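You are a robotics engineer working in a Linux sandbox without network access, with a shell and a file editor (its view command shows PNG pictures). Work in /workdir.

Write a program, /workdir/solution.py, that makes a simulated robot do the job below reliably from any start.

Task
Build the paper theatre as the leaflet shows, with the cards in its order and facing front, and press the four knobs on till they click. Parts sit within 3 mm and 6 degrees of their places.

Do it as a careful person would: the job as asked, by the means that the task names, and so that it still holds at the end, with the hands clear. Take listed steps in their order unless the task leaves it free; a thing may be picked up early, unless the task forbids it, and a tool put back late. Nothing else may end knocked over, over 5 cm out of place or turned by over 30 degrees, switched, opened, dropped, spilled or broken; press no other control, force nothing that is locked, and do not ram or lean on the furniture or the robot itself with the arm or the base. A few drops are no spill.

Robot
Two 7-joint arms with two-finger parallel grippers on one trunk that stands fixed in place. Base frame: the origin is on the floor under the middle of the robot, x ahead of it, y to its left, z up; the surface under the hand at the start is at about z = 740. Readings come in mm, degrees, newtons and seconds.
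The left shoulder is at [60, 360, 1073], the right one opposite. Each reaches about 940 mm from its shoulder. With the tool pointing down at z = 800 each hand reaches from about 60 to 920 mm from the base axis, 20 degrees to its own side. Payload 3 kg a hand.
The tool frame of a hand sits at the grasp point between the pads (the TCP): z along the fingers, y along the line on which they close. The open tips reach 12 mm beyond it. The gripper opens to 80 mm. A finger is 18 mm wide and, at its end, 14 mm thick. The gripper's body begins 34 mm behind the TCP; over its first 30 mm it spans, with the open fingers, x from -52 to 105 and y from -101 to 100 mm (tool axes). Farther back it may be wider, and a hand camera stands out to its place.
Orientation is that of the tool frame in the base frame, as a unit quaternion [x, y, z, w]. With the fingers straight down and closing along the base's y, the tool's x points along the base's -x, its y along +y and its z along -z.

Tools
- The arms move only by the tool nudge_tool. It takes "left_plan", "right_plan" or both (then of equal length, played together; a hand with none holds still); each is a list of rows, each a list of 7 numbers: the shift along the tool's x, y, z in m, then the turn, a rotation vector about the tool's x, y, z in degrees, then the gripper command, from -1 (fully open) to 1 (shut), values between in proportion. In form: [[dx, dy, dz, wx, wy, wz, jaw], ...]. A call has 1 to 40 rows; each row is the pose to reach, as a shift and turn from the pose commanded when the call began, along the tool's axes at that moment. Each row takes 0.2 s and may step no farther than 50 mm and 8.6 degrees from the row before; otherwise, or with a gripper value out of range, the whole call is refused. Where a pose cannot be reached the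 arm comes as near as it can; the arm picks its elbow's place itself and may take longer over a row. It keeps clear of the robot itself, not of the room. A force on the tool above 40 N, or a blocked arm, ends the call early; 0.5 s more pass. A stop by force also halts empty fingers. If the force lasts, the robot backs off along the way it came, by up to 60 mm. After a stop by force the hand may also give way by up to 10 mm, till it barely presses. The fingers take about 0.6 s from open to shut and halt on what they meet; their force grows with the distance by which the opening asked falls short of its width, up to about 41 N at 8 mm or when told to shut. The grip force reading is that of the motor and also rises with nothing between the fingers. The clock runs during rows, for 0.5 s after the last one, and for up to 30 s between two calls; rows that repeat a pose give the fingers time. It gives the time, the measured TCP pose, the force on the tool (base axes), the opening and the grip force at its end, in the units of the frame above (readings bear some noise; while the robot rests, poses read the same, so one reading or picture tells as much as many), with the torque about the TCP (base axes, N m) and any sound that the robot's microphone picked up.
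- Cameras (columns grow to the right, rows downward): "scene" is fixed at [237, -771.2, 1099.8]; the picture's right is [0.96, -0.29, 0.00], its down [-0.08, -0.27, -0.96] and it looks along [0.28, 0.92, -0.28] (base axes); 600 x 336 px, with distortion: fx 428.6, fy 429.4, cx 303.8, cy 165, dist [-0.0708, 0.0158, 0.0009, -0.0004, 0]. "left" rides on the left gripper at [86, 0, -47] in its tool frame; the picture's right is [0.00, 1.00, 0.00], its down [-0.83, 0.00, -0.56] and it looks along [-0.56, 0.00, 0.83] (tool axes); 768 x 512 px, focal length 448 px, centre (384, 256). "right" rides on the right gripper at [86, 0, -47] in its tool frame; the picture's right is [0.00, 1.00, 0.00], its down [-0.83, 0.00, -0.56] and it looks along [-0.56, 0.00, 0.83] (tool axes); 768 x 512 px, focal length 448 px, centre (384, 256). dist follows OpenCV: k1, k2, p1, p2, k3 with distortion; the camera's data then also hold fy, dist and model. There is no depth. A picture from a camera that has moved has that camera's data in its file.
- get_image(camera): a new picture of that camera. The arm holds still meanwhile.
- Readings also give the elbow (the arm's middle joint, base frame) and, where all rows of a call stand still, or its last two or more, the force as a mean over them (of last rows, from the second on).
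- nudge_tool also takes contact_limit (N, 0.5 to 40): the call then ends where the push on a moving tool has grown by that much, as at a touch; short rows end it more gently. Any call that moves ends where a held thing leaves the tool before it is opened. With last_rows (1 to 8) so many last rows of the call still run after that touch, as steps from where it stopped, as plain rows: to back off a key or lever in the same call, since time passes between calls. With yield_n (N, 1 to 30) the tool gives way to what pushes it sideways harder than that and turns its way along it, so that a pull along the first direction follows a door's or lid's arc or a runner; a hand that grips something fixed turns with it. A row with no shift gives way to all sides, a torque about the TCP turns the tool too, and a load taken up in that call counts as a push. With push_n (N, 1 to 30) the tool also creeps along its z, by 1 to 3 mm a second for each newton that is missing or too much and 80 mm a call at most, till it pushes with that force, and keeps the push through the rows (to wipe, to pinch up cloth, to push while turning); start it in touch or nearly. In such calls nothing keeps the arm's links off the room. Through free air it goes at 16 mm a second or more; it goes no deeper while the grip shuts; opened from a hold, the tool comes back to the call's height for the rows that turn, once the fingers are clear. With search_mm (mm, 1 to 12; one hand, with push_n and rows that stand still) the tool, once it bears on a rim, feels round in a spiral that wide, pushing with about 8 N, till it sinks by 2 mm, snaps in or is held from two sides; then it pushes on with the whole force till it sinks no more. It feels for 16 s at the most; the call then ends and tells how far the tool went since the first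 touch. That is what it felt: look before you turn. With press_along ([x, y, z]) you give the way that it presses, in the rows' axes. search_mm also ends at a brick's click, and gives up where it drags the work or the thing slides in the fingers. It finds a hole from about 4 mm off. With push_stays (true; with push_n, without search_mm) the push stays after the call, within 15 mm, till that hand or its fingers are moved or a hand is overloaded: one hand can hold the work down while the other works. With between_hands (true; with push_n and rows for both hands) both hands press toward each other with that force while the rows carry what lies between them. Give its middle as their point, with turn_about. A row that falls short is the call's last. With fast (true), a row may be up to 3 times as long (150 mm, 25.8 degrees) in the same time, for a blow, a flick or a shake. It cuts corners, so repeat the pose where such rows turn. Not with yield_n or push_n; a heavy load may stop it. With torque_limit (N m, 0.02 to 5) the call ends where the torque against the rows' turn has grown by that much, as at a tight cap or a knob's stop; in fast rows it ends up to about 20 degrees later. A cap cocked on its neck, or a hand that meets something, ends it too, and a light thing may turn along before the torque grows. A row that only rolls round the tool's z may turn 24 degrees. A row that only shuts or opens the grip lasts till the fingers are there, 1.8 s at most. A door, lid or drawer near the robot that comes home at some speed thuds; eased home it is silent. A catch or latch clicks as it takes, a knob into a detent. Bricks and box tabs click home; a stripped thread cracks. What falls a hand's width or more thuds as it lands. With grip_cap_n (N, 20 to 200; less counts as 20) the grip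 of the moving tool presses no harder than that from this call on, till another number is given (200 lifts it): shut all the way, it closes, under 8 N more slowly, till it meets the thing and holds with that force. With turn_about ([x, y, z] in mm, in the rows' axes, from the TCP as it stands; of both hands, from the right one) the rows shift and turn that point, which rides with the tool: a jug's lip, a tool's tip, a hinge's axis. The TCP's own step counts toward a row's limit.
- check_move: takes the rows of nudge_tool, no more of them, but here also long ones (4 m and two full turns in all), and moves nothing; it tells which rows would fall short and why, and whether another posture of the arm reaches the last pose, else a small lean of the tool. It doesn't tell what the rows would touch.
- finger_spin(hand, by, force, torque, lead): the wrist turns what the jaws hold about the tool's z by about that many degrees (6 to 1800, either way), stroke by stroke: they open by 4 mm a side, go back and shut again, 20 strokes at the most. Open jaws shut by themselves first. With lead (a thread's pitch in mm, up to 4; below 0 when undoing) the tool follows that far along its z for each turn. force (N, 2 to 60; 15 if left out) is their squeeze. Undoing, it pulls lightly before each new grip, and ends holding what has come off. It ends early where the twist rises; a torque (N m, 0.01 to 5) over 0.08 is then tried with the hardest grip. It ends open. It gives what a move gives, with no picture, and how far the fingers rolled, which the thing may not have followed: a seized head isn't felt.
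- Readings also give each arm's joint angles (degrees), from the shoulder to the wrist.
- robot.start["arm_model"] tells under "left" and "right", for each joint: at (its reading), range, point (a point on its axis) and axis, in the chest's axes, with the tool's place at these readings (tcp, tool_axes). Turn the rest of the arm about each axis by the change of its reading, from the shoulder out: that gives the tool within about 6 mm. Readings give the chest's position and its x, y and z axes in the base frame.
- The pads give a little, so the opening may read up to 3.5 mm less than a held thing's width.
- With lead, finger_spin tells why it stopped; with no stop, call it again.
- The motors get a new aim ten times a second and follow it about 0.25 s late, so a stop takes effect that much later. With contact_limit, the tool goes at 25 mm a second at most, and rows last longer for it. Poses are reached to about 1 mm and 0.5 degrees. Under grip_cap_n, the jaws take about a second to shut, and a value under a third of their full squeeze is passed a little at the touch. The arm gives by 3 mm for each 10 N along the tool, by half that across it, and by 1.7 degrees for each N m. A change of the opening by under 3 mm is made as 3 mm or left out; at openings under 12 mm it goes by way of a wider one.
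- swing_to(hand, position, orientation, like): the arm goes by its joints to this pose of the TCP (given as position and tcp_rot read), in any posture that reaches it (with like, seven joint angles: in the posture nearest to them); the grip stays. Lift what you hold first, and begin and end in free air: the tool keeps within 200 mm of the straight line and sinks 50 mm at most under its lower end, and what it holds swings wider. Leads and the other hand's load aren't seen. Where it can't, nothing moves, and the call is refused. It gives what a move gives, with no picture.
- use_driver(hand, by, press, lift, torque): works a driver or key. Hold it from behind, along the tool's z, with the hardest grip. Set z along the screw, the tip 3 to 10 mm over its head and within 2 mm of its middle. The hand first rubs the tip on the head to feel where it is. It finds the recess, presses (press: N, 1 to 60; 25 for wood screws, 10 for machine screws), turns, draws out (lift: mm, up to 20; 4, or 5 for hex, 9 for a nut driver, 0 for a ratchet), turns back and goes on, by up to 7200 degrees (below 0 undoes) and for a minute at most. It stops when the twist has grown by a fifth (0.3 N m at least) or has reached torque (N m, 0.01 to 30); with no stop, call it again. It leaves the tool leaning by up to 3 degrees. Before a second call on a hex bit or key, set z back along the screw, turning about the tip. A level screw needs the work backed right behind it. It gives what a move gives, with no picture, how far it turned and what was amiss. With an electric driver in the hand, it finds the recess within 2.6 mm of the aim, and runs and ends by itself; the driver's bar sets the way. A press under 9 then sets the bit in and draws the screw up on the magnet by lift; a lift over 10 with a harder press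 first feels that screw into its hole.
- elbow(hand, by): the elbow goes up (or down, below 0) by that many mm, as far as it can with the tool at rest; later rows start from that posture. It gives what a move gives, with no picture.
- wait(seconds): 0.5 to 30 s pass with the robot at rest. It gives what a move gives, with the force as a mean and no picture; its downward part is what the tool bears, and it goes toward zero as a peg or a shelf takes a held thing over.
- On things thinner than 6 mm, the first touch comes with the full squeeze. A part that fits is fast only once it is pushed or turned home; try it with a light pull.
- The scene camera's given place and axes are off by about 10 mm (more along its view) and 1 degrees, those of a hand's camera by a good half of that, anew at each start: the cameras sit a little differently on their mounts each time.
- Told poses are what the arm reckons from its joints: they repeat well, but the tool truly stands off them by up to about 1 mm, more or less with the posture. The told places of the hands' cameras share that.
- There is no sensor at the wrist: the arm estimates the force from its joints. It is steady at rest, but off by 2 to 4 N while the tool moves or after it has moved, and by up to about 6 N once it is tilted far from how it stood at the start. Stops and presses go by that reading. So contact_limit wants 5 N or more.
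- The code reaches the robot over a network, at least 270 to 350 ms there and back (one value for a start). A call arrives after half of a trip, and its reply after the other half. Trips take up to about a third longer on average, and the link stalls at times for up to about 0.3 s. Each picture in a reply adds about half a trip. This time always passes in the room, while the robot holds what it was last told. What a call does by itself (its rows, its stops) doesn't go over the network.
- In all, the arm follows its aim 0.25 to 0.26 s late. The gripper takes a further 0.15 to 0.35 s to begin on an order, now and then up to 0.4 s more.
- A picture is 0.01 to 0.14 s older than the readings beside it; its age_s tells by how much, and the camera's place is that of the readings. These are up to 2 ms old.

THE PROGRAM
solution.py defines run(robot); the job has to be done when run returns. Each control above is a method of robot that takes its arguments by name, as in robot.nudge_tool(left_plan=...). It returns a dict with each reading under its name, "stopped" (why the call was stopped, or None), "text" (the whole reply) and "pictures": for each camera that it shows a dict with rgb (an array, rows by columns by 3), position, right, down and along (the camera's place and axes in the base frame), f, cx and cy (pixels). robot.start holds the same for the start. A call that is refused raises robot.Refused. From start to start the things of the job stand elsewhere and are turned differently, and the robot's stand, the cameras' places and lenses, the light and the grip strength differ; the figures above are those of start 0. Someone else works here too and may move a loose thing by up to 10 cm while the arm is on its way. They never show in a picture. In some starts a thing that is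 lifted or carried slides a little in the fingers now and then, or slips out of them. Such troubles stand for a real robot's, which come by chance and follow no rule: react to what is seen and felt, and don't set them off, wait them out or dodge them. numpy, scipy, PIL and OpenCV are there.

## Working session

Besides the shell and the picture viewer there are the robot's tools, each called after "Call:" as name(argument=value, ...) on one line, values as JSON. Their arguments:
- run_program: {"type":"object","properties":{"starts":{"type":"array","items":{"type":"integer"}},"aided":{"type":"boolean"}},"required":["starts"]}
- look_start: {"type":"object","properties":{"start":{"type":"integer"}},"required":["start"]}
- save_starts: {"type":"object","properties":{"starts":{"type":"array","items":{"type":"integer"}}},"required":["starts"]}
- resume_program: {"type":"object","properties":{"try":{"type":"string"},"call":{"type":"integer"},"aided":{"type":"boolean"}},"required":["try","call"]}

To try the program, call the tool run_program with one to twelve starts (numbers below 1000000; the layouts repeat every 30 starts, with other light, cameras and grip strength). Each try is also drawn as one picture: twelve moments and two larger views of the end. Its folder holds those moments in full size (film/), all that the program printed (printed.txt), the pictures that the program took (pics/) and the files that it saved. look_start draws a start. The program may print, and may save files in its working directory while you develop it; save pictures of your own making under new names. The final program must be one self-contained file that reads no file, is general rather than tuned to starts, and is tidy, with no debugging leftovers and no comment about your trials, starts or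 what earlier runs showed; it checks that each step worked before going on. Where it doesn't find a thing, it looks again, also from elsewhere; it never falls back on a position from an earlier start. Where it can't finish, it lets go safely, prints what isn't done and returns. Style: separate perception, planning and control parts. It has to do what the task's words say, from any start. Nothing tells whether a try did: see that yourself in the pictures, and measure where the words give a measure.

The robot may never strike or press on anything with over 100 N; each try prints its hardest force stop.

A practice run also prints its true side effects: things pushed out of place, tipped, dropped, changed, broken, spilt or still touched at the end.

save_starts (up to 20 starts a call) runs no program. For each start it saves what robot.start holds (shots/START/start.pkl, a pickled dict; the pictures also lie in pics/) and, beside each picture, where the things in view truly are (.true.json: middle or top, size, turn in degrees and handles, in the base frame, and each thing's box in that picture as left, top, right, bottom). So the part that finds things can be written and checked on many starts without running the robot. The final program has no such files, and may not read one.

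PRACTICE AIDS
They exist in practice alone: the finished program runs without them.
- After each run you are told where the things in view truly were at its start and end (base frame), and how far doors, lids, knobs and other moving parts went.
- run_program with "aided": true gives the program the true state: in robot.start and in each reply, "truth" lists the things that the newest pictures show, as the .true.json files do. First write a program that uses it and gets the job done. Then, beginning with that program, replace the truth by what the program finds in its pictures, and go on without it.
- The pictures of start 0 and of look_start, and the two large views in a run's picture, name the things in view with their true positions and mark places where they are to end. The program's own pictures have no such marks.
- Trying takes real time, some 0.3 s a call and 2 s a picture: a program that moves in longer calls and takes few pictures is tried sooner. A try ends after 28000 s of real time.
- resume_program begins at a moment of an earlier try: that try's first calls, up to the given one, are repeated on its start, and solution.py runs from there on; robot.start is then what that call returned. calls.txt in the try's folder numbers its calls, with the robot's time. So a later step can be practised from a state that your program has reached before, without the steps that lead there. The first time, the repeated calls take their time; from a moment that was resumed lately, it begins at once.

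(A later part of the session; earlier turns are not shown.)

```bash
cd /workdir; cat src/57_regrasp.py src/75_rescue.py
```

```text
# A way to take a loose part: the tool's pose in it while the fingers close, its pose once the part has turned into line
# with them, the opening at which they meet it, the one with which they come, and how far they have to work their way up.
Grip = collections.namedtuple("Grip", "cost approach grasp span opening climb", defaults=[0.0])
Goal = collections.namedtuple("Goal", "cost base seat")
Handover = collections.namedtuple("Handover", "cost grasp place")
Shove = collections.namedtuple("Shove", "cost side hand pull")
OTHER = {"left": "right", "right": "left"}
FEEL = 2.0                          # a loose part is taken this much deeper than planned, unless the fingers touch
MEETINGS = np.array([upright(500, 0, 130, yaw) @ pose(turn=(0, swing, 0)) for yaw in (0, -20, 20) for swing in range(0, 360, 30)])
by_cost = operator.attrgetter("cost")


def face_grips(part):
    """A flat part is taken by its faces, from any side. If the hand comes askew, the part turns into line later."""
    way, shape = HANDLING[part.kind], part.shape
    for bearing, shift in itertools.product(range(0, 360, 15), (0, -0.4, 0.4, -0.7, 0.7, -0.85, 0.85, -1, 1)):
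        line = pose(shape.middle, (0, bearing, 0)) @ pose((shift * shape.bounds[1][0], 0, 0))
        points = apply(inverse(line), shape.cloud)
        if min(points[:, 0].max(), -points[:, 0].min()) < 3:
            continue
        rim = points[abs(points[:, 0]) < 7, 2].max()
        for flip, depth, skew in itertools.product((0, 180), (22, 12, 6), (0, -15, 15, -28, 28, -36, 36, -42, 42)):
            edge, sink = line @ upright(0, 0, rim, flip) @ DOWN, pose((0, 0, depth - TIP))
            cost = shift ** 2 / 2 + 5 / depth + abs(np.sin(np.radians(2 * bearing))) / 2 + (skew / 35) ** 2
            span = (way.width + (depth + FEEL) * abs(np.sin(np.radians(skew)))) / np.cos(np.radians(skew))
            side = np.copysign(0.5, skew)
            approach = edge @ pose((0, -side * way.width, 0), (skew, 0, 0)) @ pose((0, side * span, 0)) @ sink
            yield from (Grip(cost + 8 / spare, approach, edge @ sink, span, span + spare) for spare in (17, 8))


def pinch_grips(part):
    """A figure is pinched by its edges, across or lengthwise, a card by one bar of its frame, and a knob by its middle."""
    if part.kind == "figure":
        frames = [upright(0, 0, z, 90 * sign) for z in (11, 17) for sign in SIGNS]
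        frames += [pose(part.shape.middle, (90 * sign, 0, 0)) for sign in SIGNS]
        turns, spots = range(0, 360, 10), [(0, 6), (0, 9), (0, 11.5)]
    elif part.kind == "card":
        frames = [pose((x, 0, z), (0, way, 0)) @ pose(turn=(90 * sign, 0, 0)) for x, z, way in BARS[part.name] for sign in SIGNS]
        turns, spots = (0, 180), [(0, 4), (0, 8), (0, 11.5)]
    else:
        frames = [upright(0, 0, 10, yaw) for yaw in range(0, 360, 15)]
        turns, spots = range(0, 360, 10), [(0, 7), (-4.5, 7), (4.5, 7)]
    for frame, turn, (x, z), spare in itertools.product(frames, turns, spots, (14, 6)):
        grasp = frame @ pose(turn=(0, turn, 0)) @ DOWN @ pose((-x, 0, -z))
        cost, span = (x / 5) ** 2 + (z / 12) ** 2 + 5 / spare + 3 * (part.kind == "card"), span_of(part, grasp)
        yield Grip(cost, grasp, grasp, span, span + spare)


def shared_grips(part, other):
    """A part may lean on the top of another one that stands in a slot. Then the fingers take both at first."""
    way, height, slot = HANDLING[part.kind], part.shape.bounds[1][2], other.parent.pose @ other.seat
    middle, depth, relative = way.point[1], height - way.point[2] + TIP, inverse(slot) @ part.pose
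    (x, y, z), below = apply(relative, [(0, middle, height), (0, middle, height - depth - FEEL)])
    prop = apply(inverse(slot) @ other.pose, (0, middle, height))
    if abs(relative[0, 0]) > 0.97 and abs(y - prop[1]) < way.width + 8 and -30 < z - height < 11:
        junction = middle + np.copysign(way.width / 2, relative[1, 3])
        stood = upright(x, junction, z - height, 180 * (relative[0, 0] < 0)) @ pose((0, -middle, 0))
        span = (way.width + 2 * max(abs(below[1] - junction), abs(prop[1] - junction))) / relative[2, 2]
        for cost, grasp in zip(*grasps(part.kind)):
            yield Grip(cost + 2, inverse(relative) @ stood @ grasp, raised(grasp, depth - 8), span, min(span + 8, OPEN),
                       height - z + depth + 2 + 9 * abs(grasp[2, 0]))


def loose_grips(scene, part):
    if part.kind == "roof":
        return [Grip(cost, grasp, grasp, *HANDLING["roof"][:2]) for cost, grasp in zip(*grasps("roof"))]
    grips = [*(face_grips(part) if part.kind != "knob" else ()), *(pinch_grips(part) if part.kind != "wall" else ())]
    return grips + [grip for other in scene.parts_of(part.home) if part.kind not in SMALL for grip in shared_grips(part, other)]


def floor_cost(scene, hand, opening):
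    """What speaks against a low pose of the hand. Beside the kit, unknown things may lie on the table."""
    points = apply(hand, hand_corners(round(opening)))
    gaps = points[..., 2] - scene.floor(points.reshape(-1, 3)).reshape(-1, 8)
    body = points[:-6].reshape(-1, 3)
    astray = ~scene.on_field(body, 10) & (body[:, 2] < TABLE + 35) & (body[:, 0] > scene.field[0][0])
    return IMPOSSIBLE * (gaps[:-6].min() < 6 or gaps[-6:].min() < 0.5) + 1.5 * astray.any()


def access_cost(scene, reach, hand, opening, obstacles):
    """What speaks against coming to a pose along the fingers, after coming down from above."""
    cost = floor_cost(scene, hand, opening)
    wrist = reach.wrist(hand)
    cost += IMPOSSIBLE * (min(wrist[2] - TABLE, length(obstacles - wrist).min()) < 85)
    for stop in [hand] + [raised(backed_off(hand), height) for height in (25, 50, 80)]:
        if cost < IMPOSSIBLE:
            cost += room_cost(stop, opening, obstacles)
    return cost


def backed_off(hand, distance=35):
    return hand @ pose((0, 0, -distance))


def free_seats(scene, part):
    """The empty seats for a part: on its stand, and on the stage if it is the part's turn."""
    seats = [(scene["stage"], seat) for name, seats in open_steps(scene)[0] if name == part.name for seat in seats]
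    for place in STANDS[part.home.kind].places if part.home else ():
        if all(length(other.seat[:3, 3] - place[:3]) > 1 for other in scene.parts_of(part.home)):
            turns = range(0, 360, {"knob": 30, "wall": 360}.get(part.kind, 180))
            seats += [(part.home, upright(*place) @ upright(0, 0, 0, turn)) for turn in turns]
    return seats


def plan_goal(scene, reach, part, grasp, seats):
    """The best of the seats for a part that is held by this grasp. The camera has to see below the part for that."""
    best, way = Goal(IMPOSSIBLE, None, None), HANDLING[part.kind]
    pitch = np.degrees(np.arctan2(grasp[2, 0], -grasp[2, 2]))
    by_faces = abs(grasp[1, 1]) > 0.9
    if abs(pitch) < 5 if part.kind == "knob" else by_faces and -32 < pitch < 47:
        obstacles = scene.obstacles(part)
        for base, seat in seats:
            hand = raised(base.pose @ seat @ grasp, way.release * (base.kind == "stage"))
            cost = reach_cost(reach, hand) + ((pitch / 25) ** 2 if base.kind == "stage" else 1 + (pitch / 45) ** 2)
            if cost < best.cost:
                cost += floor_cost(scene, hand, way.opening) + room_cost(hand, way.opening, obstacles)
                best = min(best, Goal(cost, base, seat), key=by_cost)
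    return best


def meeting_places(scene, left, right):
    """Poses of a part above the table at which both hands may hold it with these grasps, each from its own side."""
    across = unit(right[:3, 2] - left[:3, 2])
    turn = Rotation.align_vectors([(0, 1, 0), (0, 0, -1)], [across, left[:3, 2] + right[:3, 2] - 0.01 * left[:3, 0]])[0]
    centred = block_diag(turn.as_matrix(), 1) @ pose(-(left[:3, 3] + right[:3, 3]) / 2)
    return raised(MEETINGS @ centred, scene.headroom())


def plan_handover(scene, reaches, part, side, held, takings):
    """The best way for the other hand to take over a part, by one of these grasps with their costs."""
    best, opening = Handover(np.inf, None, None), HANDLING[part.kind].opening + 6
    for cost, grasp in takings[OTHER[side]]:
        if cost >= best.cost:
            continue
        pairs = itertools.permutations([(grasp, opening), (held, span_of(part, held))])
        crowd = [crowding(*first, apply(second[0], hand_cloud(round(second[1])))) for first, second in pairs]
        if max(crowd) < 1:
            hands = {side: held, OTHER[side]: grasp}
            places = meeting_places(scene, **hands)
            costs = sum(reach_cost(reaches[name], places @ hand) + (1 + (places @ hand)[:, 2, 2]) / 2 for name, hand in hands.items())
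            if costs.min() < IMPOSSIBLE:
                best = min(best, Handover(cost + sum(crowd) + costs.min(), grasp, places[costs.argmin()]), key=by_cost)
    return best


def plan_takings(scene, reaches, part, seats):
    """For each hand, the grasps by which it may take over a flat part, with the costs of all that follows.

    It brings the part to one of the seats, or else it holds it by another edge while the first hand takes it anew.
    """
    (half_width, _, height), takings, relays = part.shape.bounds[1], {}, {}
    backs = np.linspace(0, height - 24, 5) if part.kind == "figure" else (0,)
    proper = [(cost + back / 20, backed_off(grasp, back)) for cost, grasp in zip(*grasps(part.kind)) for back in backs]
    for side, reach in reaches.items():
        goals = [plan_goal(scene, reach, part, grasp, seats) for _, grasp in proper]
        takings[side] = [(2 + cost + goal.cost, grasp) for (cost, grasp), goal in zip(proper, goals) if goal.base]
    edges = [pose((x, part.shape.middle[1], z), (0, bearing, 0)) @ upright(0, 0, 0, flip) @ DOWN for flip in (0, 180)
             for x, z, bearing in ((half_width, 25, 90), (-half_width, 25, -90)) if part.kind != "figure"]
    for side in reaches:
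        relays[side] = [(2 + plan_handover(scene, reaches, part, side, grasp, takings).cost, grasp) for grasp in edges]
    return {side: sorted(takings[side] + relays[side], key=operator.itemgetter(0)) for side in reaches}


def grip_cost(scene, reach, part, grip, obstacles):
    """What speaks against a grip, for want of room: the fingers have to get round the part, and round nothing else."""
    hand = part.pose @ grip.approach
    cost = access_cost(scene, reach, hand, grip.opening, obstacles)
    if cost < IMPOSSIBLE and grip.climb:
        return cost
    if cost < IMPOSSIBLE:
        cost += room_cost(backed_off(hand, -FEEL), grip.span, obstacles)
    if cost < IMPOSSIBLE and max(crowding(hand, 0, obstacles), crowding(grip.approach, grip.opening, part.shape.cloud)) < 1:
        return cost
    return np.inf


def plan_pickup(scene, reaches, part):
    """The arm and the grip with which a loose part is best picked up, with a view to what follows. May be None."""
    def sequel(side, grasp):
        goal = plan_goal(scene, reaches[side], part, grasp, seats)
        cost = goal.cost if goal.base else np.inf
        if part.kind in FLAT and cost > 2.5:
            cost = min(cost, plan_handover(scene, reaches, part, side, grasp, takings()).cost)
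        if part.kind == "knob":
            tilt = length(offset(pose(), stance(part, backed_off(grasp, -FEEL / 2)))[3:])
            cost = min(cost, 1.5 + (tilt / 22) ** 2, 5 + tilt / 60)
        return min(cost, 9) if part.kind == "figure" else cost      # small parts can be set down in a better way

    seats, obstacles, grips = free_seats(scene, part), scene.obstacles(part), loose_grips(scene, part)
    takings = functools.cache(lambda: plan_takings(scene, reaches, part, seats))
    hands = part.pose @ np.array([grip.approach for grip in grips])
    costs = np.array([grip.cost for grip in grips]) + 2 * (1 + hands[:, 2, 2]) + IMPOSSIBLE * (hands[:, 2, 2] > -0.45)
    options = [(cost, side, index) for side, reach in reaches.items() for index, cost in enumerate(costs + reach_cost(reach, hands))]
    best, lowest, sequels = None, np.inf, {}
    for cost, side, index in sorted(option for option in options if option[0] < IMPOSSIBLE):
        grip = grips[index]
        key = side, grip.grasp.tobytes()
        if cost + sequels.get(key, 0) < lowest:
            cost += grip_cost(scene, reaches[side], part, grip, obstacles)
            if cost < lowest and key not in sequels:
                sequels[key] = sequel(side, grip.grasp)
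            if cost + sequels.get(key, 0) < lowest:
                best, lowest = (side, grip), cost + sequels[key]
    log("   pickup", round(lowest, 2), best and (best[0], offset(DOWN, best[1].grasp), round(offset(best[1].grasp, best[1].approach)[3]), round(best[1].opening)))  # DEV
    return best


def plan_shove(scene, reaches, part):
    """How shut fingers can come down on a loose part, and draw it towards the open."""
    def narrowness(pull):
        blocked = max(np.mean(scene.floor(points + share * pull) > points[:, 2] + 2) for share in (0.3, 0.6, 1))
        gaps = surroundings.query((points + pull)[:, :2])[0]
        return 100 * (blocked + np.mean(~scene.on_field(points + pull, -10))) - np.sqrt(gaps.clip(0, 50)).mean()

    obstacles, points = scene.obstacles(part), apply(part.pose, part.shape.cloud)
    surroundings, middle = KDTree(obstacles[:, :2]), apply(part.pose, part.shape.middle)
    pulls = [distance * upright(0, 0, 0, bearing)[:3, 0] for distance in (20, 38) for bearing in range(0, 360, 20)]
    best, scores = Shove(IMPOSSIBLE, None, None, None), np.array([narrowness(pull) for pull in pulls])
    for index, x, y, yaw in itertools.product(np.argsort(scores)[:6], (0, -9, 9), (0, -9, 9), range(0, 360, 20)):
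        hand, pull = hand_pose(*middle + (x, y, 0), yaw), pulls[index]
        below = np.all(abs(apply(inverse(hand), points)[:, :2]) < (9, 14), axis=1)
        hand[2, 3] = TIP + points[below | ~below.any(), 2].max()
        for side, reach in reaches.items():
            cost = scores[index] - scores.min() + np.hypot(x, y) / 9 + reach_cost(reach, np.array([hand, pose(pull) @ hand])).max()
            if cost < best.cost and np.ptp(points[:, 2]) < 38:
                cost += max(access_cost(scene, reach, pose(share * pull) @ hand, 0, obstacles) for share in (0, 0.5, 1))
                best = min(best, Shove(cost, side, hand, pull), key=by_cost)
    log("   shove", round(best.cost, 2), best.side, best.pull)  # DEV
    return best


class Rescue:
    """Gets a part back that has slipped out of the fingers, or is not where it should be."""

    FAR, NEAR = 420, 280            # from these distances it is looked for, and looked at

    def __init__(self, handler, part):
        self.handler, self.site, self.scene, self.part = handler, handler.site, handler.scene, part

    @property
    def middle(self):
        return apply(self.part.pose, self.part.shape.middle)

    @property
    def seats(self):
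        return free_seats(self.scene, self.part)

    def run(self):
        """Ends with the part in a seat, or else in a better place on the table."""
        self.locate()
        if self.scene.adopt(self.part, self.seats):
            return
        pickup = plan_pickup(self.scene, self.site.reaches, self.part)
        if pickup is None:
            self.shove(plan_shove(self.scene, self.site.reaches, self.part))
        else:
            side, grip = pickup
            self.pick_up(self.site.arms[side], grip)
            self.bring_home(self.site.arms[side])

    def locate(self):
        """Looks for the part below where it was last, and then all over the table."""
        last, below = self.part.pose, np.append(self.middle[:2], TABLE)
        xs, ys = (np.linspace(low + 70, high - 70, count) for low, high, count in zip(*self.scene.field, (3, 4)))
        spots = sorted(np.array(list(itertools.product(xs, ys, [TABLE]))), key=lambda spot: length(spot - below))
        for spot, distance in [(below, self.FAR), (below, self.NEAR)] + [(spot, self.FAR) for spot in spots]:
            if self.search(spot, distance) > 0.4 and self.search(self.middle, self.NEAR) > 0.58:
                return
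            self.part.local = last
        raise Stuck(f"the {self.part.name} is nowhere to be seen")

    def search(self, spot, distance):
        """Looks at a spot from several sides, and leaves the part at its likeliest pose. Returns how well it shows."""
        options = [(arm, circling(self.scene, arm.reach, spot, distance)) for arm in self.site.arms.values()]
        arm, hands = max(options, key=lambda option: (len(option[1]), -length(option[0].reach.shoulder - spot)))
        if not hands:
            return 0.0
        arm.opening = OPEN
        views = [self.site.look_from(arm, hand) for hand in min(hands, hands[::-1], key=lambda way: length(offset(arm.aim, way[0])))]
        self.scene.refresh(views)
        places = {(base, *seat[:3, 3]): base.pose @ seat for base, seat in self.seats}
        return Search(self.scene, self.part, views).run([self.part.pose, *places.values()])

    def shove(self, plan):
        if plan.side is None:
            raise Stuck(f"no hand can get at the {self.part.name} where it lies")
        arm = self.site.arms[plan.side]
        arm.opening = 0
        self.site.go(arm, plan.hand, self.part)
        arm.touch_down(raised(plan.hand, 4), raised(plan.hand, -6))
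        if offset(arm.aim, plan.hand)[2] < 4:
            arm.move(pose(plan.pull) @ arm.aim, step=3, push_n=6)
            arm.aim = arm.pose
        raise Trouble(f"the {self.part.name} could not be picked up where it lay")

    def pick_up(self, arm, grip):
        part, world = self.part, self.scene.things + [self.part]
        arm.opening = grip.opening
        self.site.go(arm, backed_off(part.pose @ grip.approach), part)
        arm.approach(backed_off(part.pose @ grip.approach))
        view = arm.look()
        before = part.pose  # DEV
        fit([view], world, {part: (1, 1, 1, 0.5, 0.5, 0.5)}, 10)
        found, expected = tally(view, world, [part])
        log("   near", np.array([found, expected]), offset(before, part.pose))  # DEV
        if found < 0.3 * expected - 5:
            raise Trouble(f"the {part.name} is no longer where it was seen")
        hand = part.pose @ grip.approach
        arm.touch_down(*[backed_off(hand, distance) for distance in (25, 5, -FEEL)])
        short = offset(arm.aim, hand)[2]
        log("   short", round(short, 1), arm.force)  # DEV
        if short > 3.5:
            arm.creep(backed_off(hand))
            raise Trouble(f"the fingers did not get round the {part.name}")
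        for opening in np.arange(grip.opening - 6, HANDLING[part.kind].width, -6):
            arm.grip(opening)
        arm.grip(0)
        start, strokes = arm.aim, int(np.ceil((grip.climb - short) / 4)) if grip.climb else 0
        for stroke in range(strokes):       # after each stroke, the other part sinks back in its slot
            arm.creep(between(start, raised(hand, grip.climb), (stroke + 1) / strokes), limit=15)
            log("   stroke", arm.width, arm.force)  # DEV
            arm.grip(arm.width + 7)
            arm.grip(0)
        log("   closed", arm.width, arm.force)  # DEV
        if arm.width > max(grip.span, span_of(part, grip.grasp)) + (1.3 if part.kind == "card" else 5):
            arm.grip(grip.opening)
            arm.creep(backed_off(hand))
            raise Trouble(f"the fingers caught more than the {part.name}")
        for _ in range(int(np.ptp(part.shape.bounds, axis=0).max() / 20) + 1):
            arm.creep(raised(arm.aim, 15), limit=15)
            log("   up", arm.width, arm.force, bool(arm.reply["stopped"]))  # DEV
        if arm.width < 0.7:
            raise Trouble(f"the {part.name} did not stay in the fingers")
        self.scene.regain(part)
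        arm.hold(part, backed_off(grip.grasp, 0 if grip.climb else short))

    def gauge(self, arm):
        """Shows a flat part to the other hand's camera, which sees how it sits between the fingers."""
        other, sign = self.site.arms[OTHER[arm.side]], arm.reach.sign
        fingers = self.site.look_from(arm, hand_pose(560, 60 * sign, 1000)).fingers
        for yaw, pitch in ((50, -35), (65, -48)):
            other.travel(looking_at(self.middle, 330, sign * yaw, pitch), self.scene.headroom())
            if self.scene.gauge_load(other.look(), arm.pads, fingers):
                return
        self.handler.set_down(arm)
        raise Trouble(f"cannot make out the {self.part.name} in the fingers")

    def hand_over(self, giver, taker, plan):
        self.site.go(giver, giver.bringing(plan.place))
        hand, opening = giver.aim @ inverse(giver.grasp) @ plan.grasp, HANDLING[self.part.kind].opening + 6
        taker.opening = opening
        taker.travel(backed_off(hand, 130), self.scene.headroom())
        if not taker.creep(backed_off(hand, 60), hand, limit=7):
            taker.grip(0)
        log("   HANDED", taker.width, taker.force, giver.force)  # DEV
        taken = abs(taker.width - HANDLING[self.part.kind].width) < 1.5
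        if taken:
            giver.load = None
            taker.hold(self.part, plan.grasp)
        leaver = giver if taken else taker
        leaver.grip(leaver.width + 12)
        leaver.approach(backed_off(leaver.aim, 110))
        leaver.park(self.scene.headroom())
        if not taken:
            raise Trouble(f"the other hand did not get hold of the {self.part.name}")

    def bring_home(self, arm):
        """Brings the part that was picked up to a seat, by way of the other hand where this one holds it awkwardly."""
        scene, part = self.scene, self.part
        if part.kind in FLAT:
            self.gauge(arm)
            takings = plan_takings(scene, self.site.reaches, part, self.seats)
            for _ in range(2):
                handover = plan_handover(scene, self.site.reaches, part, arm.side, arm.grasp, takings)
                if handover.cost < plan_goal(scene, arm.reach, part, arm.grasp, self.seats).cost:
                    giver, arm = arm, self.site.arms[OTHER[arm.side]]
                    self.hand_over(giver, arm, handover)
                    self.gauge(arm)
        goal = plan_goal(scene, arm.reach, part, arm.grasp, self.seats)
        log("   GOAL", round(goal.cost, 2), goal.base and goal.base.name, offset(DOWN, arm.grasp))  # DEV
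        if goal.base is None:
            self.handler.set_down(arm)
        else:
            self.handler.deliver(arm, goal.base, goal.seat)
```

```bash
cd /workdir; cat src/40_scene.py src/45_search.py
```

```text
Match = collections.namedtuple("Match", "merit share pose")


def best_match(matches):
    """The best of the matches, where the earlier ones win a near tie."""
    return functools.reduce(lambda best, match: match if match.merit > best.merit + 0.5 else best, matches)


class Scene:
    """All that is known about the things on the table and in the hands."""

    BASES = ("stage", "roof", *STANDS)
    PLAY = {"figure": (0.15, 0.15, 0.1, 1.0, 0.05, 0.6), "wall": (0.15, 0.15, 0.1, 1.0, 0.05, 0.1),
            "card": (0.4, 0.2, 0.1, 1.0, 0.05, 0.15), "knob": (0.3, 0.3, 0.5, 0.5, 0.5, 0.1),
            "roof": (0.4, 0.4, 0.3, 0.1, 0.1, 0.3)}
    LEANS = {"card": (-2, 2, 0, -3.6, 3.6, -1, 1), "wall": (WALL_LEAN, 0, WALL_LEAN / 2)}
    HELD = (0.7, 0.35, 0.7, 0.4, 0.3, 0.04)
    SURE = 0.78                     # a thing is surely at a place where this share of its edges shows

    def __init__(self):
        self.things = []
        self.lost = []
        self.leaflet = None
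        self.field = None           # corners of the part of the table that the kit takes up

    def __getitem__(self, name):
        return next(thing for thing in self.things if thing.name == name)

    def missing(self):
        return [kind for kind in self.BASES if all(thing.kind != kind for thing in self.things)]

    def bases(self):
        return [thing for thing in self.things if thing.parent is None]

    def parts_of(self, base):
        return [thing for thing in self.things if thing.parent is base]

    def sight_stage(self, view):
        """The stage's pose in a camera that is not calibrated yet, or None where the view does not show it well."""
        stage = stocked("stage")[0]
        known = "stage" not in self.missing()
        for fresh in (False, True)[not known:]:
            places = sweep([view], top_features([stage]), *WORKSPACE, range(0, 360, 3), 3) if fresh else [self["stage"].pose]
            guesses = [pose(nearer * unit(view.pose[:3, 3] - place[:3, 3]) + (x, y, 0)) @ place
                       for x, y in ((0, 0), (7, 0), (-7, 0), (0, 7), (0, -7))[:1 if fresh else 5]
                       for nearer in (0, -10, 10, -20, 20) for place in places]
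            if best_fit(view, [stage], stage, guesses, ANY_POSE, 10, enough=0.88) >= 0.85:
                if not known:
                    self.things.append(stage)
                seen = inverse(view.pose) @ stage.pose
                whole = tally(view, [stage], [stage])[1] > 110
                self["stage"].local = levelled(stage.pose, TABLE)
                return seen if whole else None
        return None

    def discover(self, kind, views):
        """Looks all over the table for a thing that is not known yet."""
        def trials():
            for place in sweep(views, top_features(family), *WORKSPACE, range(-180, 0, 3), 8):
                family[0].local = place
                worth = [Trace(view, family[0], self.things).weights.sum() * unit(view.pose[:3, 3] - place[:3, 3])[2] ** 0.5
                         for view in views]
                yield from [(views[index], place) for index in np.argsort(worth)[:-3:-1]]

        family = stocked(kind)
        self.things += family
        if not self._settle(family[0], trials(), 0.66):
            self.forget(family[0])

    def stake_out(self, views):
        """Notes where the kit stands, and finds the leaflet behind the stage by its long edge on the table."""
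        for base in self.bases():
            base.seat = base.pose
        corners = np.vstack([base.footprint(base.pose, 12) for base in self.bases()])
        self.field = corners.min(axis=0), corners.max(axis=0)
        clues = (("edge", 0, 1.0), ("paper", 6, 1.0), ("paper", -6, -1.0), ("bare", -8, 0.5), ("bare", -20, 0.5))
        features = [(x, y, 0, kind, 0, weight) for x in range(-200, 201, 10) for kind, y, weight in clues]
        place = sweep(views, features, self["stage"].pose[:2, 3] + (190, 0), (100, 200), np.arange(-105, -75, 0.5), 1)[0]
        self.leaflet = Thing("leaflet", leaflet_shape(), place)
        log("KIT", {b.name[:5]: (*b.pose[:2, 3].round(1).tolist(), round(yaw_of(b.pose), 1)) for b in self.bases() + [self.leaflet]})  # DEV

    def forget(self, base):
        self.things = [thing for thing in self.things if not base.carries(thing)]

    def lose(self, part):
        """A part is loose from now on. Its pose only tells where it was last."""
        part.attach(None)
        self.forget(part)
        self.lost = [part] + [other for other in self.lost if other is not part]

    def regain(self, part):
        self.lost.remove(part)
        self.things.append(part)

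    def install(self, part, base, seat):
        """A part sits in a seat from now on. A card on the stage sets the walls upright."""
        part.parent, part.local, part.seat = base, seat, seat
        for wall in self.walls() if (part.kind, base.kind) == ("card", "stage") else ():
            wall.local = wall.seat

    def adopt(self, part, seats):
        """Takes a loose part back as it is, if it is in one of the seats or stands as in a new kit. Tells whether it is."""
        for base, seat in seats:
            shift, turn = length(offset(base.pose @ seat, part.pose).reshape(2, 3))
            unpressed = (part.kind, base.kind) == ("knob", "stage") and length(offset(seat, part.seat)[:3]) > 1
            if shift < 3 and turn < (16 if part.kind == "knob" else 9) and not unpressed:
                self.install(part, base, seat)
                break
        else:
            if part.kind != "roof" or length(offset(levelled(part.pose, TABLE), part.pose)) > 2.5:
                return False
        self.regain(part)
        return True

    def _agreement(self, view, base):
        """How well the view has the expected edges of a thing and its parts. Those of the thing count more."""
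        found, expected = 3 * tally(view, self.things, [base]) + tally(view, self.things, self.parts_of(base))
        return Match(found - 0.5 * expected, found / (expected + 6), base.local)

    def _align(self, view, base):
        """Fits a thing from near its place: first by what is firm about it, then by the parts that may lean."""
        family = [base] + self.parts_of(base)
        firm = [thing for thing in family if thing.kind not in self.LEANS]
        fit([view], self.things, {base: ON_TABLE}, 10, traced=firm)
        found, expected = tally(view, self.things, firm)
        if found < 0.55 * expected - 2:
            return Match(0.0, 0.0, base.local)
        for part in family[1:]:
            self.focus(view, part)
        fit([view], self.things, {base: ON_TABLE}, 4)
        return self._agreement(view, base)

    def _settle(self, base, trials, least_share, least_merit=0.0):
        """Aligns a thing from one place after another, and keeps the best result. Tells whether any is good enough."""
        family = [base] + self.parts_of(base)
        best = before = [thing.local for thing in family]
        for view, place in trials:
            if all(length(place[:2, 3] - other.pose[:2, 3]) > 40 for other in self.bases() if other is not base):
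                for thing, local in zip(family, [place] + before[1:]):
                    thing.local = local
                merit, share, _ = self._align(view, base)
                log("   try", base.name, place[:2, 3], round(yaw_of(place)), round(share, 2), level=2)  # DEV
                if share > least_share and merit > least_merit:
                    best, least_share = [thing.local for thing in family], share
                if least_share > self.SURE:
                    break
        for thing, local in zip(family, best):
            thing.local = local
        return best is not before

    def follow(self, view, base):
        """Brings a thing on the table up to date with a view. Tells whether the view shows it."""
        def trials():
            yield view, known
            features = top_features([base] + self.parts_of(base), view)
            for place in sweep([view], features, known[:2, 3], (130, 130), yaw_of(known) + np.arange(-36, 37, 2), 6):
                yield view, place

        known = base.local = levelled(base.local, TABLE)
        fit([view], self.things, {base: ON_TABLE}, 8)
        merit, share, _ = self._agreement(view, base)
        log("   follow", base.name, round(share, 2), offset(known, base.local), level=1)  # DEV
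        passable = share > (0.5 if length(offset(known, base.local)) < 3 else 0.62)
        if share > self.SURE or self._settle(base, trials(), max(0.62, share + 0.02), merit) or passable:
            log("      then", round(self._agreement(view, base).share, 2), offset(known, base.local), level=1 + (share > self.SURE))  # DEV
            return True
        base.local = known
        return False

    def refresh(self, views):
        """Brings all things that the views show well up to date. A falling part may have knocked them."""
        for base in self.bases():
            view = max(views, key=lambda view: tally(view, self.things, [base])[0])
            if view.shows(apply(base.pose, base.shape.patches), []).all() and self.follow(view, base):
                for part in self.parts_of(base):
                    self.focus(view, part, (-7, -3) * (base.kind == "wall stand"))

    def strays(self, view, but):
        """The things on the table that the view should show well, but does not show at their places."""
        tallies = {base: tally(view, self.things, [base]) for base in self.bases() if base is not but}
        log("   others", {b.name: (t[0] / (t[1] + 1e-9) * np.array([1, 0]) + (0, t[1])).round(2).tolist() for b, t in tallies.items() if t[1] > 25 and t[0] < 0.6 * t[1]}, level=2)  # DEV
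        return [base for base, (found, expected) in tallies.items() if found < 0.5 * expected - 15]

    def focus(self, view, part, more_leans=()):
        """Fits a part closely in the place where it stands, whichever way it leans. Returns its support."""
        if Trace(view, part, self.things).weights.sum() < 5:
            return 0.0
        leans = self.LEANS.get(part.kind, (0,)) + more_leans
        guesses = [part.local] + [part.seat @ pose(turn=(lean, 0, 0)) for lean in leans]
        return best_fit(view, self.things, part, guesses, 2 * np.array(self.PLAY[part.kind]), 4, enough=0.85)

    def is_seated(self, view, part):
        share = self.focus(view, part)
        error = offset(part.seat, part.local)
        log("   VERIFY", part.name, round(share, 2), error)  # DEV
        return share > 0.55 and length(error[:3]) < 3 and length(error[3:]) < 6

    def walls(self):
        return [part for part in self.parts_of(self["stage"]) if part.kind == "wall"]

    def gauge_walls(self, view):
        """Finds how the walls on the stage lean."""
        shares = [self.focus(view, wall) for wall in self.walls()]
        log("   walls", np.array(shares), [offset(w.seat, w.local)[3].round(1) for w in self.walls()])  # DEV
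        fit([view], self.things, {self["stage"]: ON_TABLE}, 4)

    def find_in_hand(self, view, pads):
        """Fits a held part closely. It may lean between the fingers, or have slid. Tells whether the view shows it."""
        def settle(guess, slack=self.HELD, radius=6):
            pads.local = guess
            fit([view], self.things, {pads: slack}, radius)
            found, expected = tally(view, self.things, [part])
            return Match(found - 0.5 * expected, found / (expected + 2), pads.local)

        def closely(seat):
            leans = (0, -0.7, 0.7, -1.4, 1.4) if part.kind in self.LEANS else (0,)
            return best_match(settle(seat @ pose(turn=(lean, 0, 0))) for lean in leans)

        part, before = self.parts_of(pads)[0], pads.local
        held = closely(pads.seat)
        down = unit(-view.hand[2, :3] * (1, 0, 1))
        turns = (0, -4, 4, -9, 9, -15, 15) if held.share < 0.7 and part.kind not in ("figure", "knob") else (0,)
        seat = best_match(settle(pose(slip * down) @ pads.seat @ pose(turn=(0, turn, 0)), (2, 0.35, 2, 0.4, len(turns) / 2, 0.04), 10)
                          for slip in range(0, 25, 3) for turn in turns).pose
        slid = closely(seat)
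        log("   in hand", np.array(held[:2]), offset(pose(), held.pose), "| alt", np.array(slid[:2]), offset(pads.seat, seat)[[0, 2, 4]])  # DEV
        if length(offset(held.pose, slid.pose)) > 1.5 and slid.merit > max(held.merit, 0) * 1.15 + 2.5:
            log("   SLID", part.name, offset(pads.seat, seat))  # DEV
            held, pads.seat = slid, seat
        pads.local = held.pose if held.share > 0.4 else before
        return held.share > 0.4

    def gauge_load(self, view, pads, fingers):
        """Fits a flat part in one hand, from far off, by a view of the other hand. Tells whether the view shows it."""
        guesses = [pose((x, 0, z), (0, turn, 0)) for turn in (0, -10, 10, -22, 22, -38, 38)
                   for x, z in ((0, 0), (0, 6), (0, -6), (6, 0), (-6, 0), (0, 13))]
        share = best_fit(view, self.things + [fingers], pads, guesses, (4, 1, 4, 2, 8, 2), 8, enough=0.85)
        found = offset(pose(), pads.local) * (1, 0, 1, 0, 1, 0) * (share > 0.55)
        log("   GAUGED", round(share, 2), offset(pose(), pads.local))  # DEV
        pads.local = pads.seat = pose(found[:3], found[3:])
        return share > 0.55

    def name_parts(self, view, stand):
        """Tells the cards or the figures apart by the colours of their faces. Returns whether all look as they should."""
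        parts = self.parts_of(stand)
        palette, rows, half = PAINT[parts[0].kind]
        colours = []
        for part in parts:
            self.focus(view, part)
            face = half * np.sign(apply(inverse(part.pose), view.pose[:3, 3])[1])
            for xs, z in rows:
                points = apply(part.pose, [(side * x, face, z) for x in xs for side in SIGNS])
                seen = view.shows(points, self.things)
                if not seen.any():
                    return False
                colours.append(np.median(view.colours(points)[seen], axis=0))
        wanted = unit(np.reshape(list(palette.values()), (1, len(parts), -1, 3)))
        misfit = length(unit(colours).reshape(len(parts), 1, -1, 3) - wanted).mean(axis=2)
        match = linear_sum_assignment(misfit)
        log("   colours", (100 * unit(colours)).round().astype(int).tolist(), misfit[match], level=1)  # DEV
        for part, index in zip(parts, match[1]):
            part.name = list(palette)[index]
            if part.kind == "figure":
                part.shape = figure_shape(FIGURE_PROFILES[part.name])
        return misfit[match].max() < 0.3

    def vacate(self, part):
        """A part leaves its stand, whose empty slot shows from now on."""
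        stand = STANDS.get(part.parent and part.parent.kind)
        if stand and stand.slot:
            part.parent.shape.rectangle(*part.seat[:2, 3], stand.size[2], *stand.slot, hole=True)

    def obstacles(self, *left_out):
        return np.vstack([apply(thing.pose, thing.shape.cloud)
                          for thing in self.things + [self.leaflet] if thing not in left_out])

    def floor(self, points):
        """The height of the table, or of the slab of a thing on it, below each point."""
        heights = np.zeros(len(points))
        for base in self.bases():
            inside = np.all(abs(apply(inverse(base.pose), points)[:, :2]) < base.shape.bounds[1][:2], axis=1)
            heights[inside] = base.shape.patches[0][2]
        return TABLE + heights

    def on_field(self, points, margin):
        """Which of the points are in front of the leaflet and within a margin of where the kit stands."""
        near = np.all((points[:, :2] > self.field[0] - margin) & (points[:, :2] < self.field[1] + margin), axis=1)
        return near & (apply(inverse(self.leaflet.pose), points)[:, 1] < 0.57 * (points[:, 2] - TABLE))

    def has_room(self, base, place):
        """Whether a thing could stand at this place without touching the others."""
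        corners = base.footprint(place, 4)
        field = np.minimum(self.field[0], base.footprint(base.pose, 6).min(axis=0)), \
            np.maximum(self.field[1], base.footprint(base.pose, 6).max(axis=0))
        return np.all((corners >= field[0]) & (corners <= field[1])) and not any(
            cv2.intersectConvexConvex(corners, other.footprint(other.pose, 4))[0] > 0
            for other in self.bases() + [self.leaflet] if other is not base)

    @contextlib.contextmanager
    def supposing(self, base, place):
        before, base.local = base.local, place
        yield
        base.local = before

    def headroom(self, *loose):
        """The height above which the hands and their loads pass over everything on the table."""
        standing = [thing for thing in self.things if thing.parent is None or thing.parent in self.things]
        tops = [apply(thing.pose, thing.shape.corners)[:, 2].max() for thing in (*standing, *loose)]
        return max(tops + [TABLE + POST_TOP]) + 20




def render(view, things, stride=4):
    """For a coarse grid of a view's pixels: the depth of the nearest thing, and its index (-1 where there is none)."""
    pixels = np.stack(np.meshgrid(*[np.arange((stride - 1) / 2, size, stride) for size in view.size]), axis=-1)
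    rays = 2000 * np.insert((pixels - view.centre) / view.focal, 2, 1, axis=-1).reshape(-1, 3)
    nearest, owner = np.ones(len(rays)), np.full(len(rays), -1)
    for index, thing in enumerate(things):
        camera = inverse(thing.pose) @ view.pose
        local = rays @ camera[:3, :3].T
        hit = np.flatnonzero(pierce(camera[:3, 3], local, *thing.shape.hull))
        depth = np.min([entry(camera[:3, 3], local[hit], *solid) for solid in thing.shape.solids], axis=0)
        owner[hit[depth < nearest[hit]]] = index
        nearest[hit] = np.minimum(nearest[hit], depth)
    return 2000 * nearest.reshape(pixels.shape[:2]), owner.reshape(pixels.shape[:2])


def colour_gap(view, rgb, colours):
    """How far pixels are from the nearest of these colours, in any usual light."""
    shades = [shade * (np.array(colour) + gloss).clip(0) * view.grey / GREY
              for colour in colours for gloss in (-12, 0, 15, 30) for shade in np.arange(0.3, 1.8, 0.04)]
    return KDTree(np.minimum(shades, 255) / view.grey).query(rgb / view.grey)[0] / (0.2 + length(rgb / view.grey))


class Stains:
    """Where a view has the colours of a part (up to 1), and where it rather has those of other things (down to -1)."""

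    def __init__(self, view, part, things):
        self.view = view
        self.depth, owner = render(view, things + [view.fingers], stride=2)
        rgb = cv2.resize(view.rgb, owner.shape[::-1], interpolation=cv2.INTER_AREA)
        relative = rgb / view.grey
        others = length(relative - relative.mean(axis=2, keepdims=True).clip(0, 1.08)) / (0.2 + length(relative))
        windows = [DARK_WOOD, LIGHT_WOOD] + [COATS[thing.name][0] for thing in things if thing.kind == "card"]
        for index, thing in enumerate(things + [view.fingers]):
            mask = owner == index
            if thing.kind == "card":
                others[mask] = np.minimum(others[mask], colour_gap(view, rgb[mask], windows))
            elif thing.name in COATS:
                others[mask] = np.minimum(others[mask] + 0.05, colour_gap(view, rgb[mask], COATS[thing.name].values()))
            else:
                others[mask] = 0
        others = np.clip(others - 0.03, 0, 0.12)
        gaps = np.array([colour_gap(view, rgb, [colour]) for colour in COATS[part.name].values()]).clip(0.03) - 0.03
        self.sharp = self.maps = np.clip(2 * (others - gaps) / (others + gaps + 0.03), -1, 1)

    def soften(self, pixels, strictness):
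        """Spreads the stains by some pixels, and lets other colours count for less."""
        spread = [4 * np.sqrt(cv2.GaussianBlur(sharp.clip(0), (0, 0), pixels / 2)) - 1 for sharp in self.sharp]
        self.maps = np.maximum(self.sharp, spread if pixels > 3 else -1).clip(-strictness, 1)

    def at(self, points, coats):
        """The values at the points, each for its colour. Nothing speaks against points that cannot show."""
        cells = np.round(self.view.project(points) / 2 - 0.25).astype(int)
        x, y = np.moveaxis(np.clip(cells, 0, self.view.size // 2 - 1), -1, 0)
        hidden = (points - self.view.pose[:3, 3]) @ self.view.pose[:3, 2] > self.depth[y, x] + 3
        return np.maximum(self.maps[coats, y, x], hidden - 1.0) * ((x == cells[..., 0]) & (y == cells[..., 1]))

    def rays(self, count, random):
        """Rays through random pixels that have the part's colours. Small patches get more than their share."""
        _, patches, stats, _ = cv2.connectedComponentsWithStats((self.sharp[0] > 0.3).astype(np.uint8))
        weights = ((patches > 0) / np.sqrt(stats[patches, cv2.CC_STAT_AREA] + 10) + 1e-6).ravel()
        y, x = np.unravel_index(random.choice(weights.size, count, p=weights / weights.sum()), patches.shape)
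        local = np.insert((2 * np.column_stack([x, y]) + 0.5 - self.view.centre) / self.view.focal, 2, 1, axis=1)
        return local @ self.view.pose[:3, :3].T


class Search:
    """Finds a part that may lie any way round: roughly by its colours in several views, and then by its edges."""

    def __init__(self, scene, part, views):
        self.scene, self.part, self.views = scene, part, views
        self.before = part.pose
        self.stains = [Stains(view, part, scene.things + [scene.leaflet]) for view in views]
        self.random = np.random.default_rng(0)
        shape = part.shape
        self.corners = np.array(shape.corners)[ConvexHull(shape.corners).vertices] - shape.middle
        spokes = self.random.permutation(shape.cloud[shape.cloud[:, 2] >= TAB * (part.kind == "figure")] - shape.middle)
        self.face = np.ptp(spokes[:, 1]) / 2 * (part.kind in FLAT)      # flat parts are probed on the nearer face
        spokes[:, 1] *= part.kind not in FLAT
        inner = spokes - unit(spokes) * self.random.uniform(2, 6, (len(spokes), 1))
        inner = inner[shape.contains(inner + shape.middle)][:48]
        outer = spokes + unit(spokes) * 5
        outer = outer[~shape.contains(outer + shape.middle)][:24]
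        self.points, self.inner = np.vstack([inner, outer]), len(inner)
        self.coats = abs(self.points[:, 2:] + shape.middle[2] - list(COATS[part.name])).argmin(axis=1)
        self.weights = 0.05 + np.ptp(unit(list(COATS[part.name].values())), axis=1)[self.coats[:self.inner]]

    def likeness(self, middles, turns):
        """How well the views' colours suit the part with its middle at these points, turned in these ways."""
        points = self.points @ turns.transpose(0, 2, 1) + middles[:, None]
        faces = 1 / np.ptp(self.corners, axis=0)
        total = 0.0
        for stains in self.stains:
            facing = unit(stains.view.pose[:3, 3] - middles)[:, None] @ turns
            values = stains.at(points + self.face * np.sign(facing[..., 1:2]) * turns[:, None, :, 1], self.coats)
            contrast = np.average(values[:, :self.inner], 1, self.weights) - values[:, self.inner:].clip(0).mean(1) / 2
            total += contrast * np.sqrt(length(facing[:, 0] * faces / faces.max()))
        way = length((middles - apply(self.before, self.part.shape.middle))[:, :2])
        return total / len(self.stains) - ~self.scene.on_field(middles, 130) - way / 4000

    def throws(self, stains, count):
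        """Random ways in which the part may rest on the table or on a thing, where a view has its colours."""
        random = self.random
        leans = random.normal(0, 22, (count, 2)) * random.integers(2, size=(count, 1))
        sides = Rotation.create_group("O")[random.integers(24, size=count)]
        turns = (Rotation.from_euler("xyz", np.column_stack([leans, random.uniform(0, 90, count)]), True) * sides).as_matrix()
        perched = random.random(count) < 0.2       # it may also have caught on the walls, the posts or the cards
        toppled = Rotation.from_euler("xyz", random.normal(0, np.where(perched[:, None], 25, (50, 5, 12))), True).as_matrix()
        turns[::2] = self.before[:3, :3] @ toppled[::2]
        floors = [TABLE] * 3 + [apply(thing.pose, thing.shape.patches[0])[2] for thing in self.scene.things if thing.shape.patches]
        spokes = (turns @ random.choice(self.points[:self.inner][self.coats[:self.inner] == 0], count)[..., None])[..., 0]
        floors = np.where(perched, TABLE + random.uniform(FLOOR, ROOF_TOP, count), random.choice(floors, count))
        heights = floors - (turns[:, 2] @ self.corners.T).min(axis=1) + spokes[:, 2]
        camera, rays = stains.view.pose[:3, 3], stains.rays(count, random)
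        return camera + rays * ((heights - camera[2]) / np.minimum(rays[:, 2], -0.01))[:, None] - spokes, turns

    def soften(self, spread):
        for stains in self.stains:
            stains.soften(spread * length(self.corners).mean(), min(1, 0.025 / spread))

    def guesses(self, count):
        """The best few different poses by colour. Each of many good throws is bettered by random steps."""
        middles, turns = map(np.concatenate, zip(*[self.throws(stains, 3000) for stains in self.stains]))
        self.soften(0.2)
        best = np.argsort(-self.likeness(middles, turns))[:100]
        middles, turns, tries = middles[best], turns[best], 16
        for spread in np.geomspace(0.2, 0.02, 24):
            self.soften(spread)
            steps = self.random.normal(0, spread, (len(best), tries, 6)) * np.linspace(0, 1, tries)[:, None]
            turns = Rotation.from_rotvec(1.5 * steps[..., 3:].reshape(-1, 3)).as_matrix() @ turns.repeat(tries, axis=0)
            middles = middles.repeat(tries, axis=0) + steps[..., :3].reshape(-1, 3) * length(self.corners).mean()
            middles[:, 2] = np.maximum(middles[:, 2], TABLE - (turns[:, 2] @ self.corners.T).min(axis=1))
            best = self.likeness(middles, turns).reshape(-1, tries).argmax(axis=1) + tries * np.arange(len(best))
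            middles, turns = middles[best], turns[best]
        chosen = []
        for index in np.argsort(-self.likeness(middles, turns)):
            guess = pose(middles[index]) @ block_diag(turns[index], 1)
            if len(chosen) < count and all(length(offset(other, guess) / (1, 1, 1, 3, 3, 3)) > 7 for other in chosen):
                chosen.append(guess)
        return [guess @ pose(-self.part.shape.middle) for guess in chosen]

    def settle(self, guess):
        """Fits the part by its edges. It speaks against a pose if it cuts into things, or is turned far from before."""
        part, world = self.part, self.scene.things + [self.part]
        part.local = guess
        for radius in (8, 4):
            fit(self.views, world, {part: (4, 4, 4, 8, 8, 8)}, radius)
        found, expected = sum(tally(view, world, [part]) for view in self.views)
        likeness = self.likeness(apply(part.local, [part.shape.middle]), part.local[None, :3, :3])[0]
        sunk = max(0.0, TABLE - 1.5 - apply(part.local, part.shape.corners)[:, 2].min())
        inner = apply(part.local, self.points[:self.inner] + part.shape.middle)
        cut = sum(thing.shape.contains(apply(inverse(thing.pose), inner)).mean() for thing in self.scene.things if thing.parent)
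        turned = length(offset(self.before, part.local)[3:]) / 180 * (part.kind != "knob")
        merit = (found - 0.5 * expected) / len(self.views) + 30 * (likeness - cut) - sunk
        log("      guess", apply(part.local, part.shape.middle), part.local[2, :3], part.local[:2, 2], np.array([merit, found / (expected + 2), likeness, cut, turned]), level=2)  # DEV
        share = found / (expected + 10) if likeness > -0.15 and cut < 0.3 else 0.0
        return Match(merit - turned * (30 if part.kind == "card" else 1), share, part.local)

    def grounded(self, place):
        """Takes small errors out of a pose: a small part that is nearly level is level, and rests on what is below."""
        shape = self.part.shape
        if self.part.kind == "knob":
            place = place @ upright(0, 0, 0, np.degrees(np.arctan2(place[2, 1], place[2, 0])))
        axis = max((sign * axis for axis in place[:3, :3].T for sign in SIGNS), key=operator.itemgetter(2))
        if self.part.kind in SMALL and axis[2] > np.cos(np.radians(6)):
            place = about(apply(place, shape.middle), np.degrees(np.cross(axis, (0, 0, 1)))) @ place
        corners = apply(place, shape.corners)
        gap = min(corners[:, 2].min() - self.scene.floor(corners), key=abs)
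        return raised(place, -gap * (abs(gap) < 2.5))

    def run(self, places):
        """Leaves the part at its likeliest pose, be it one of these places. Returns the share of its edges that show."""
        best = max(map(self.settle, self.guesses(10) + places), key=lambda match: match.merit)
        middle = self.part.shape.middle
        twins = [best.pose @ about(middle, (0, 0, flip)) @ about(middle, (0, roll, 0))
                 for flip in (0, 90 if self.part.kind == "knob" else 180) for roll in (0, 90, 180, 270)]
        best = max(map(self.settle, twins), key=lambda match: match.merit)
        self.part.local = self.grounded(best.pose)
        log("   LOCATED", self.part.name, apply(best.pose, middle), "up", best.pose[2, :3], "top towards", best.pose[:2, 2], np.array(best[:2]))  # DEV
        return best.share
```

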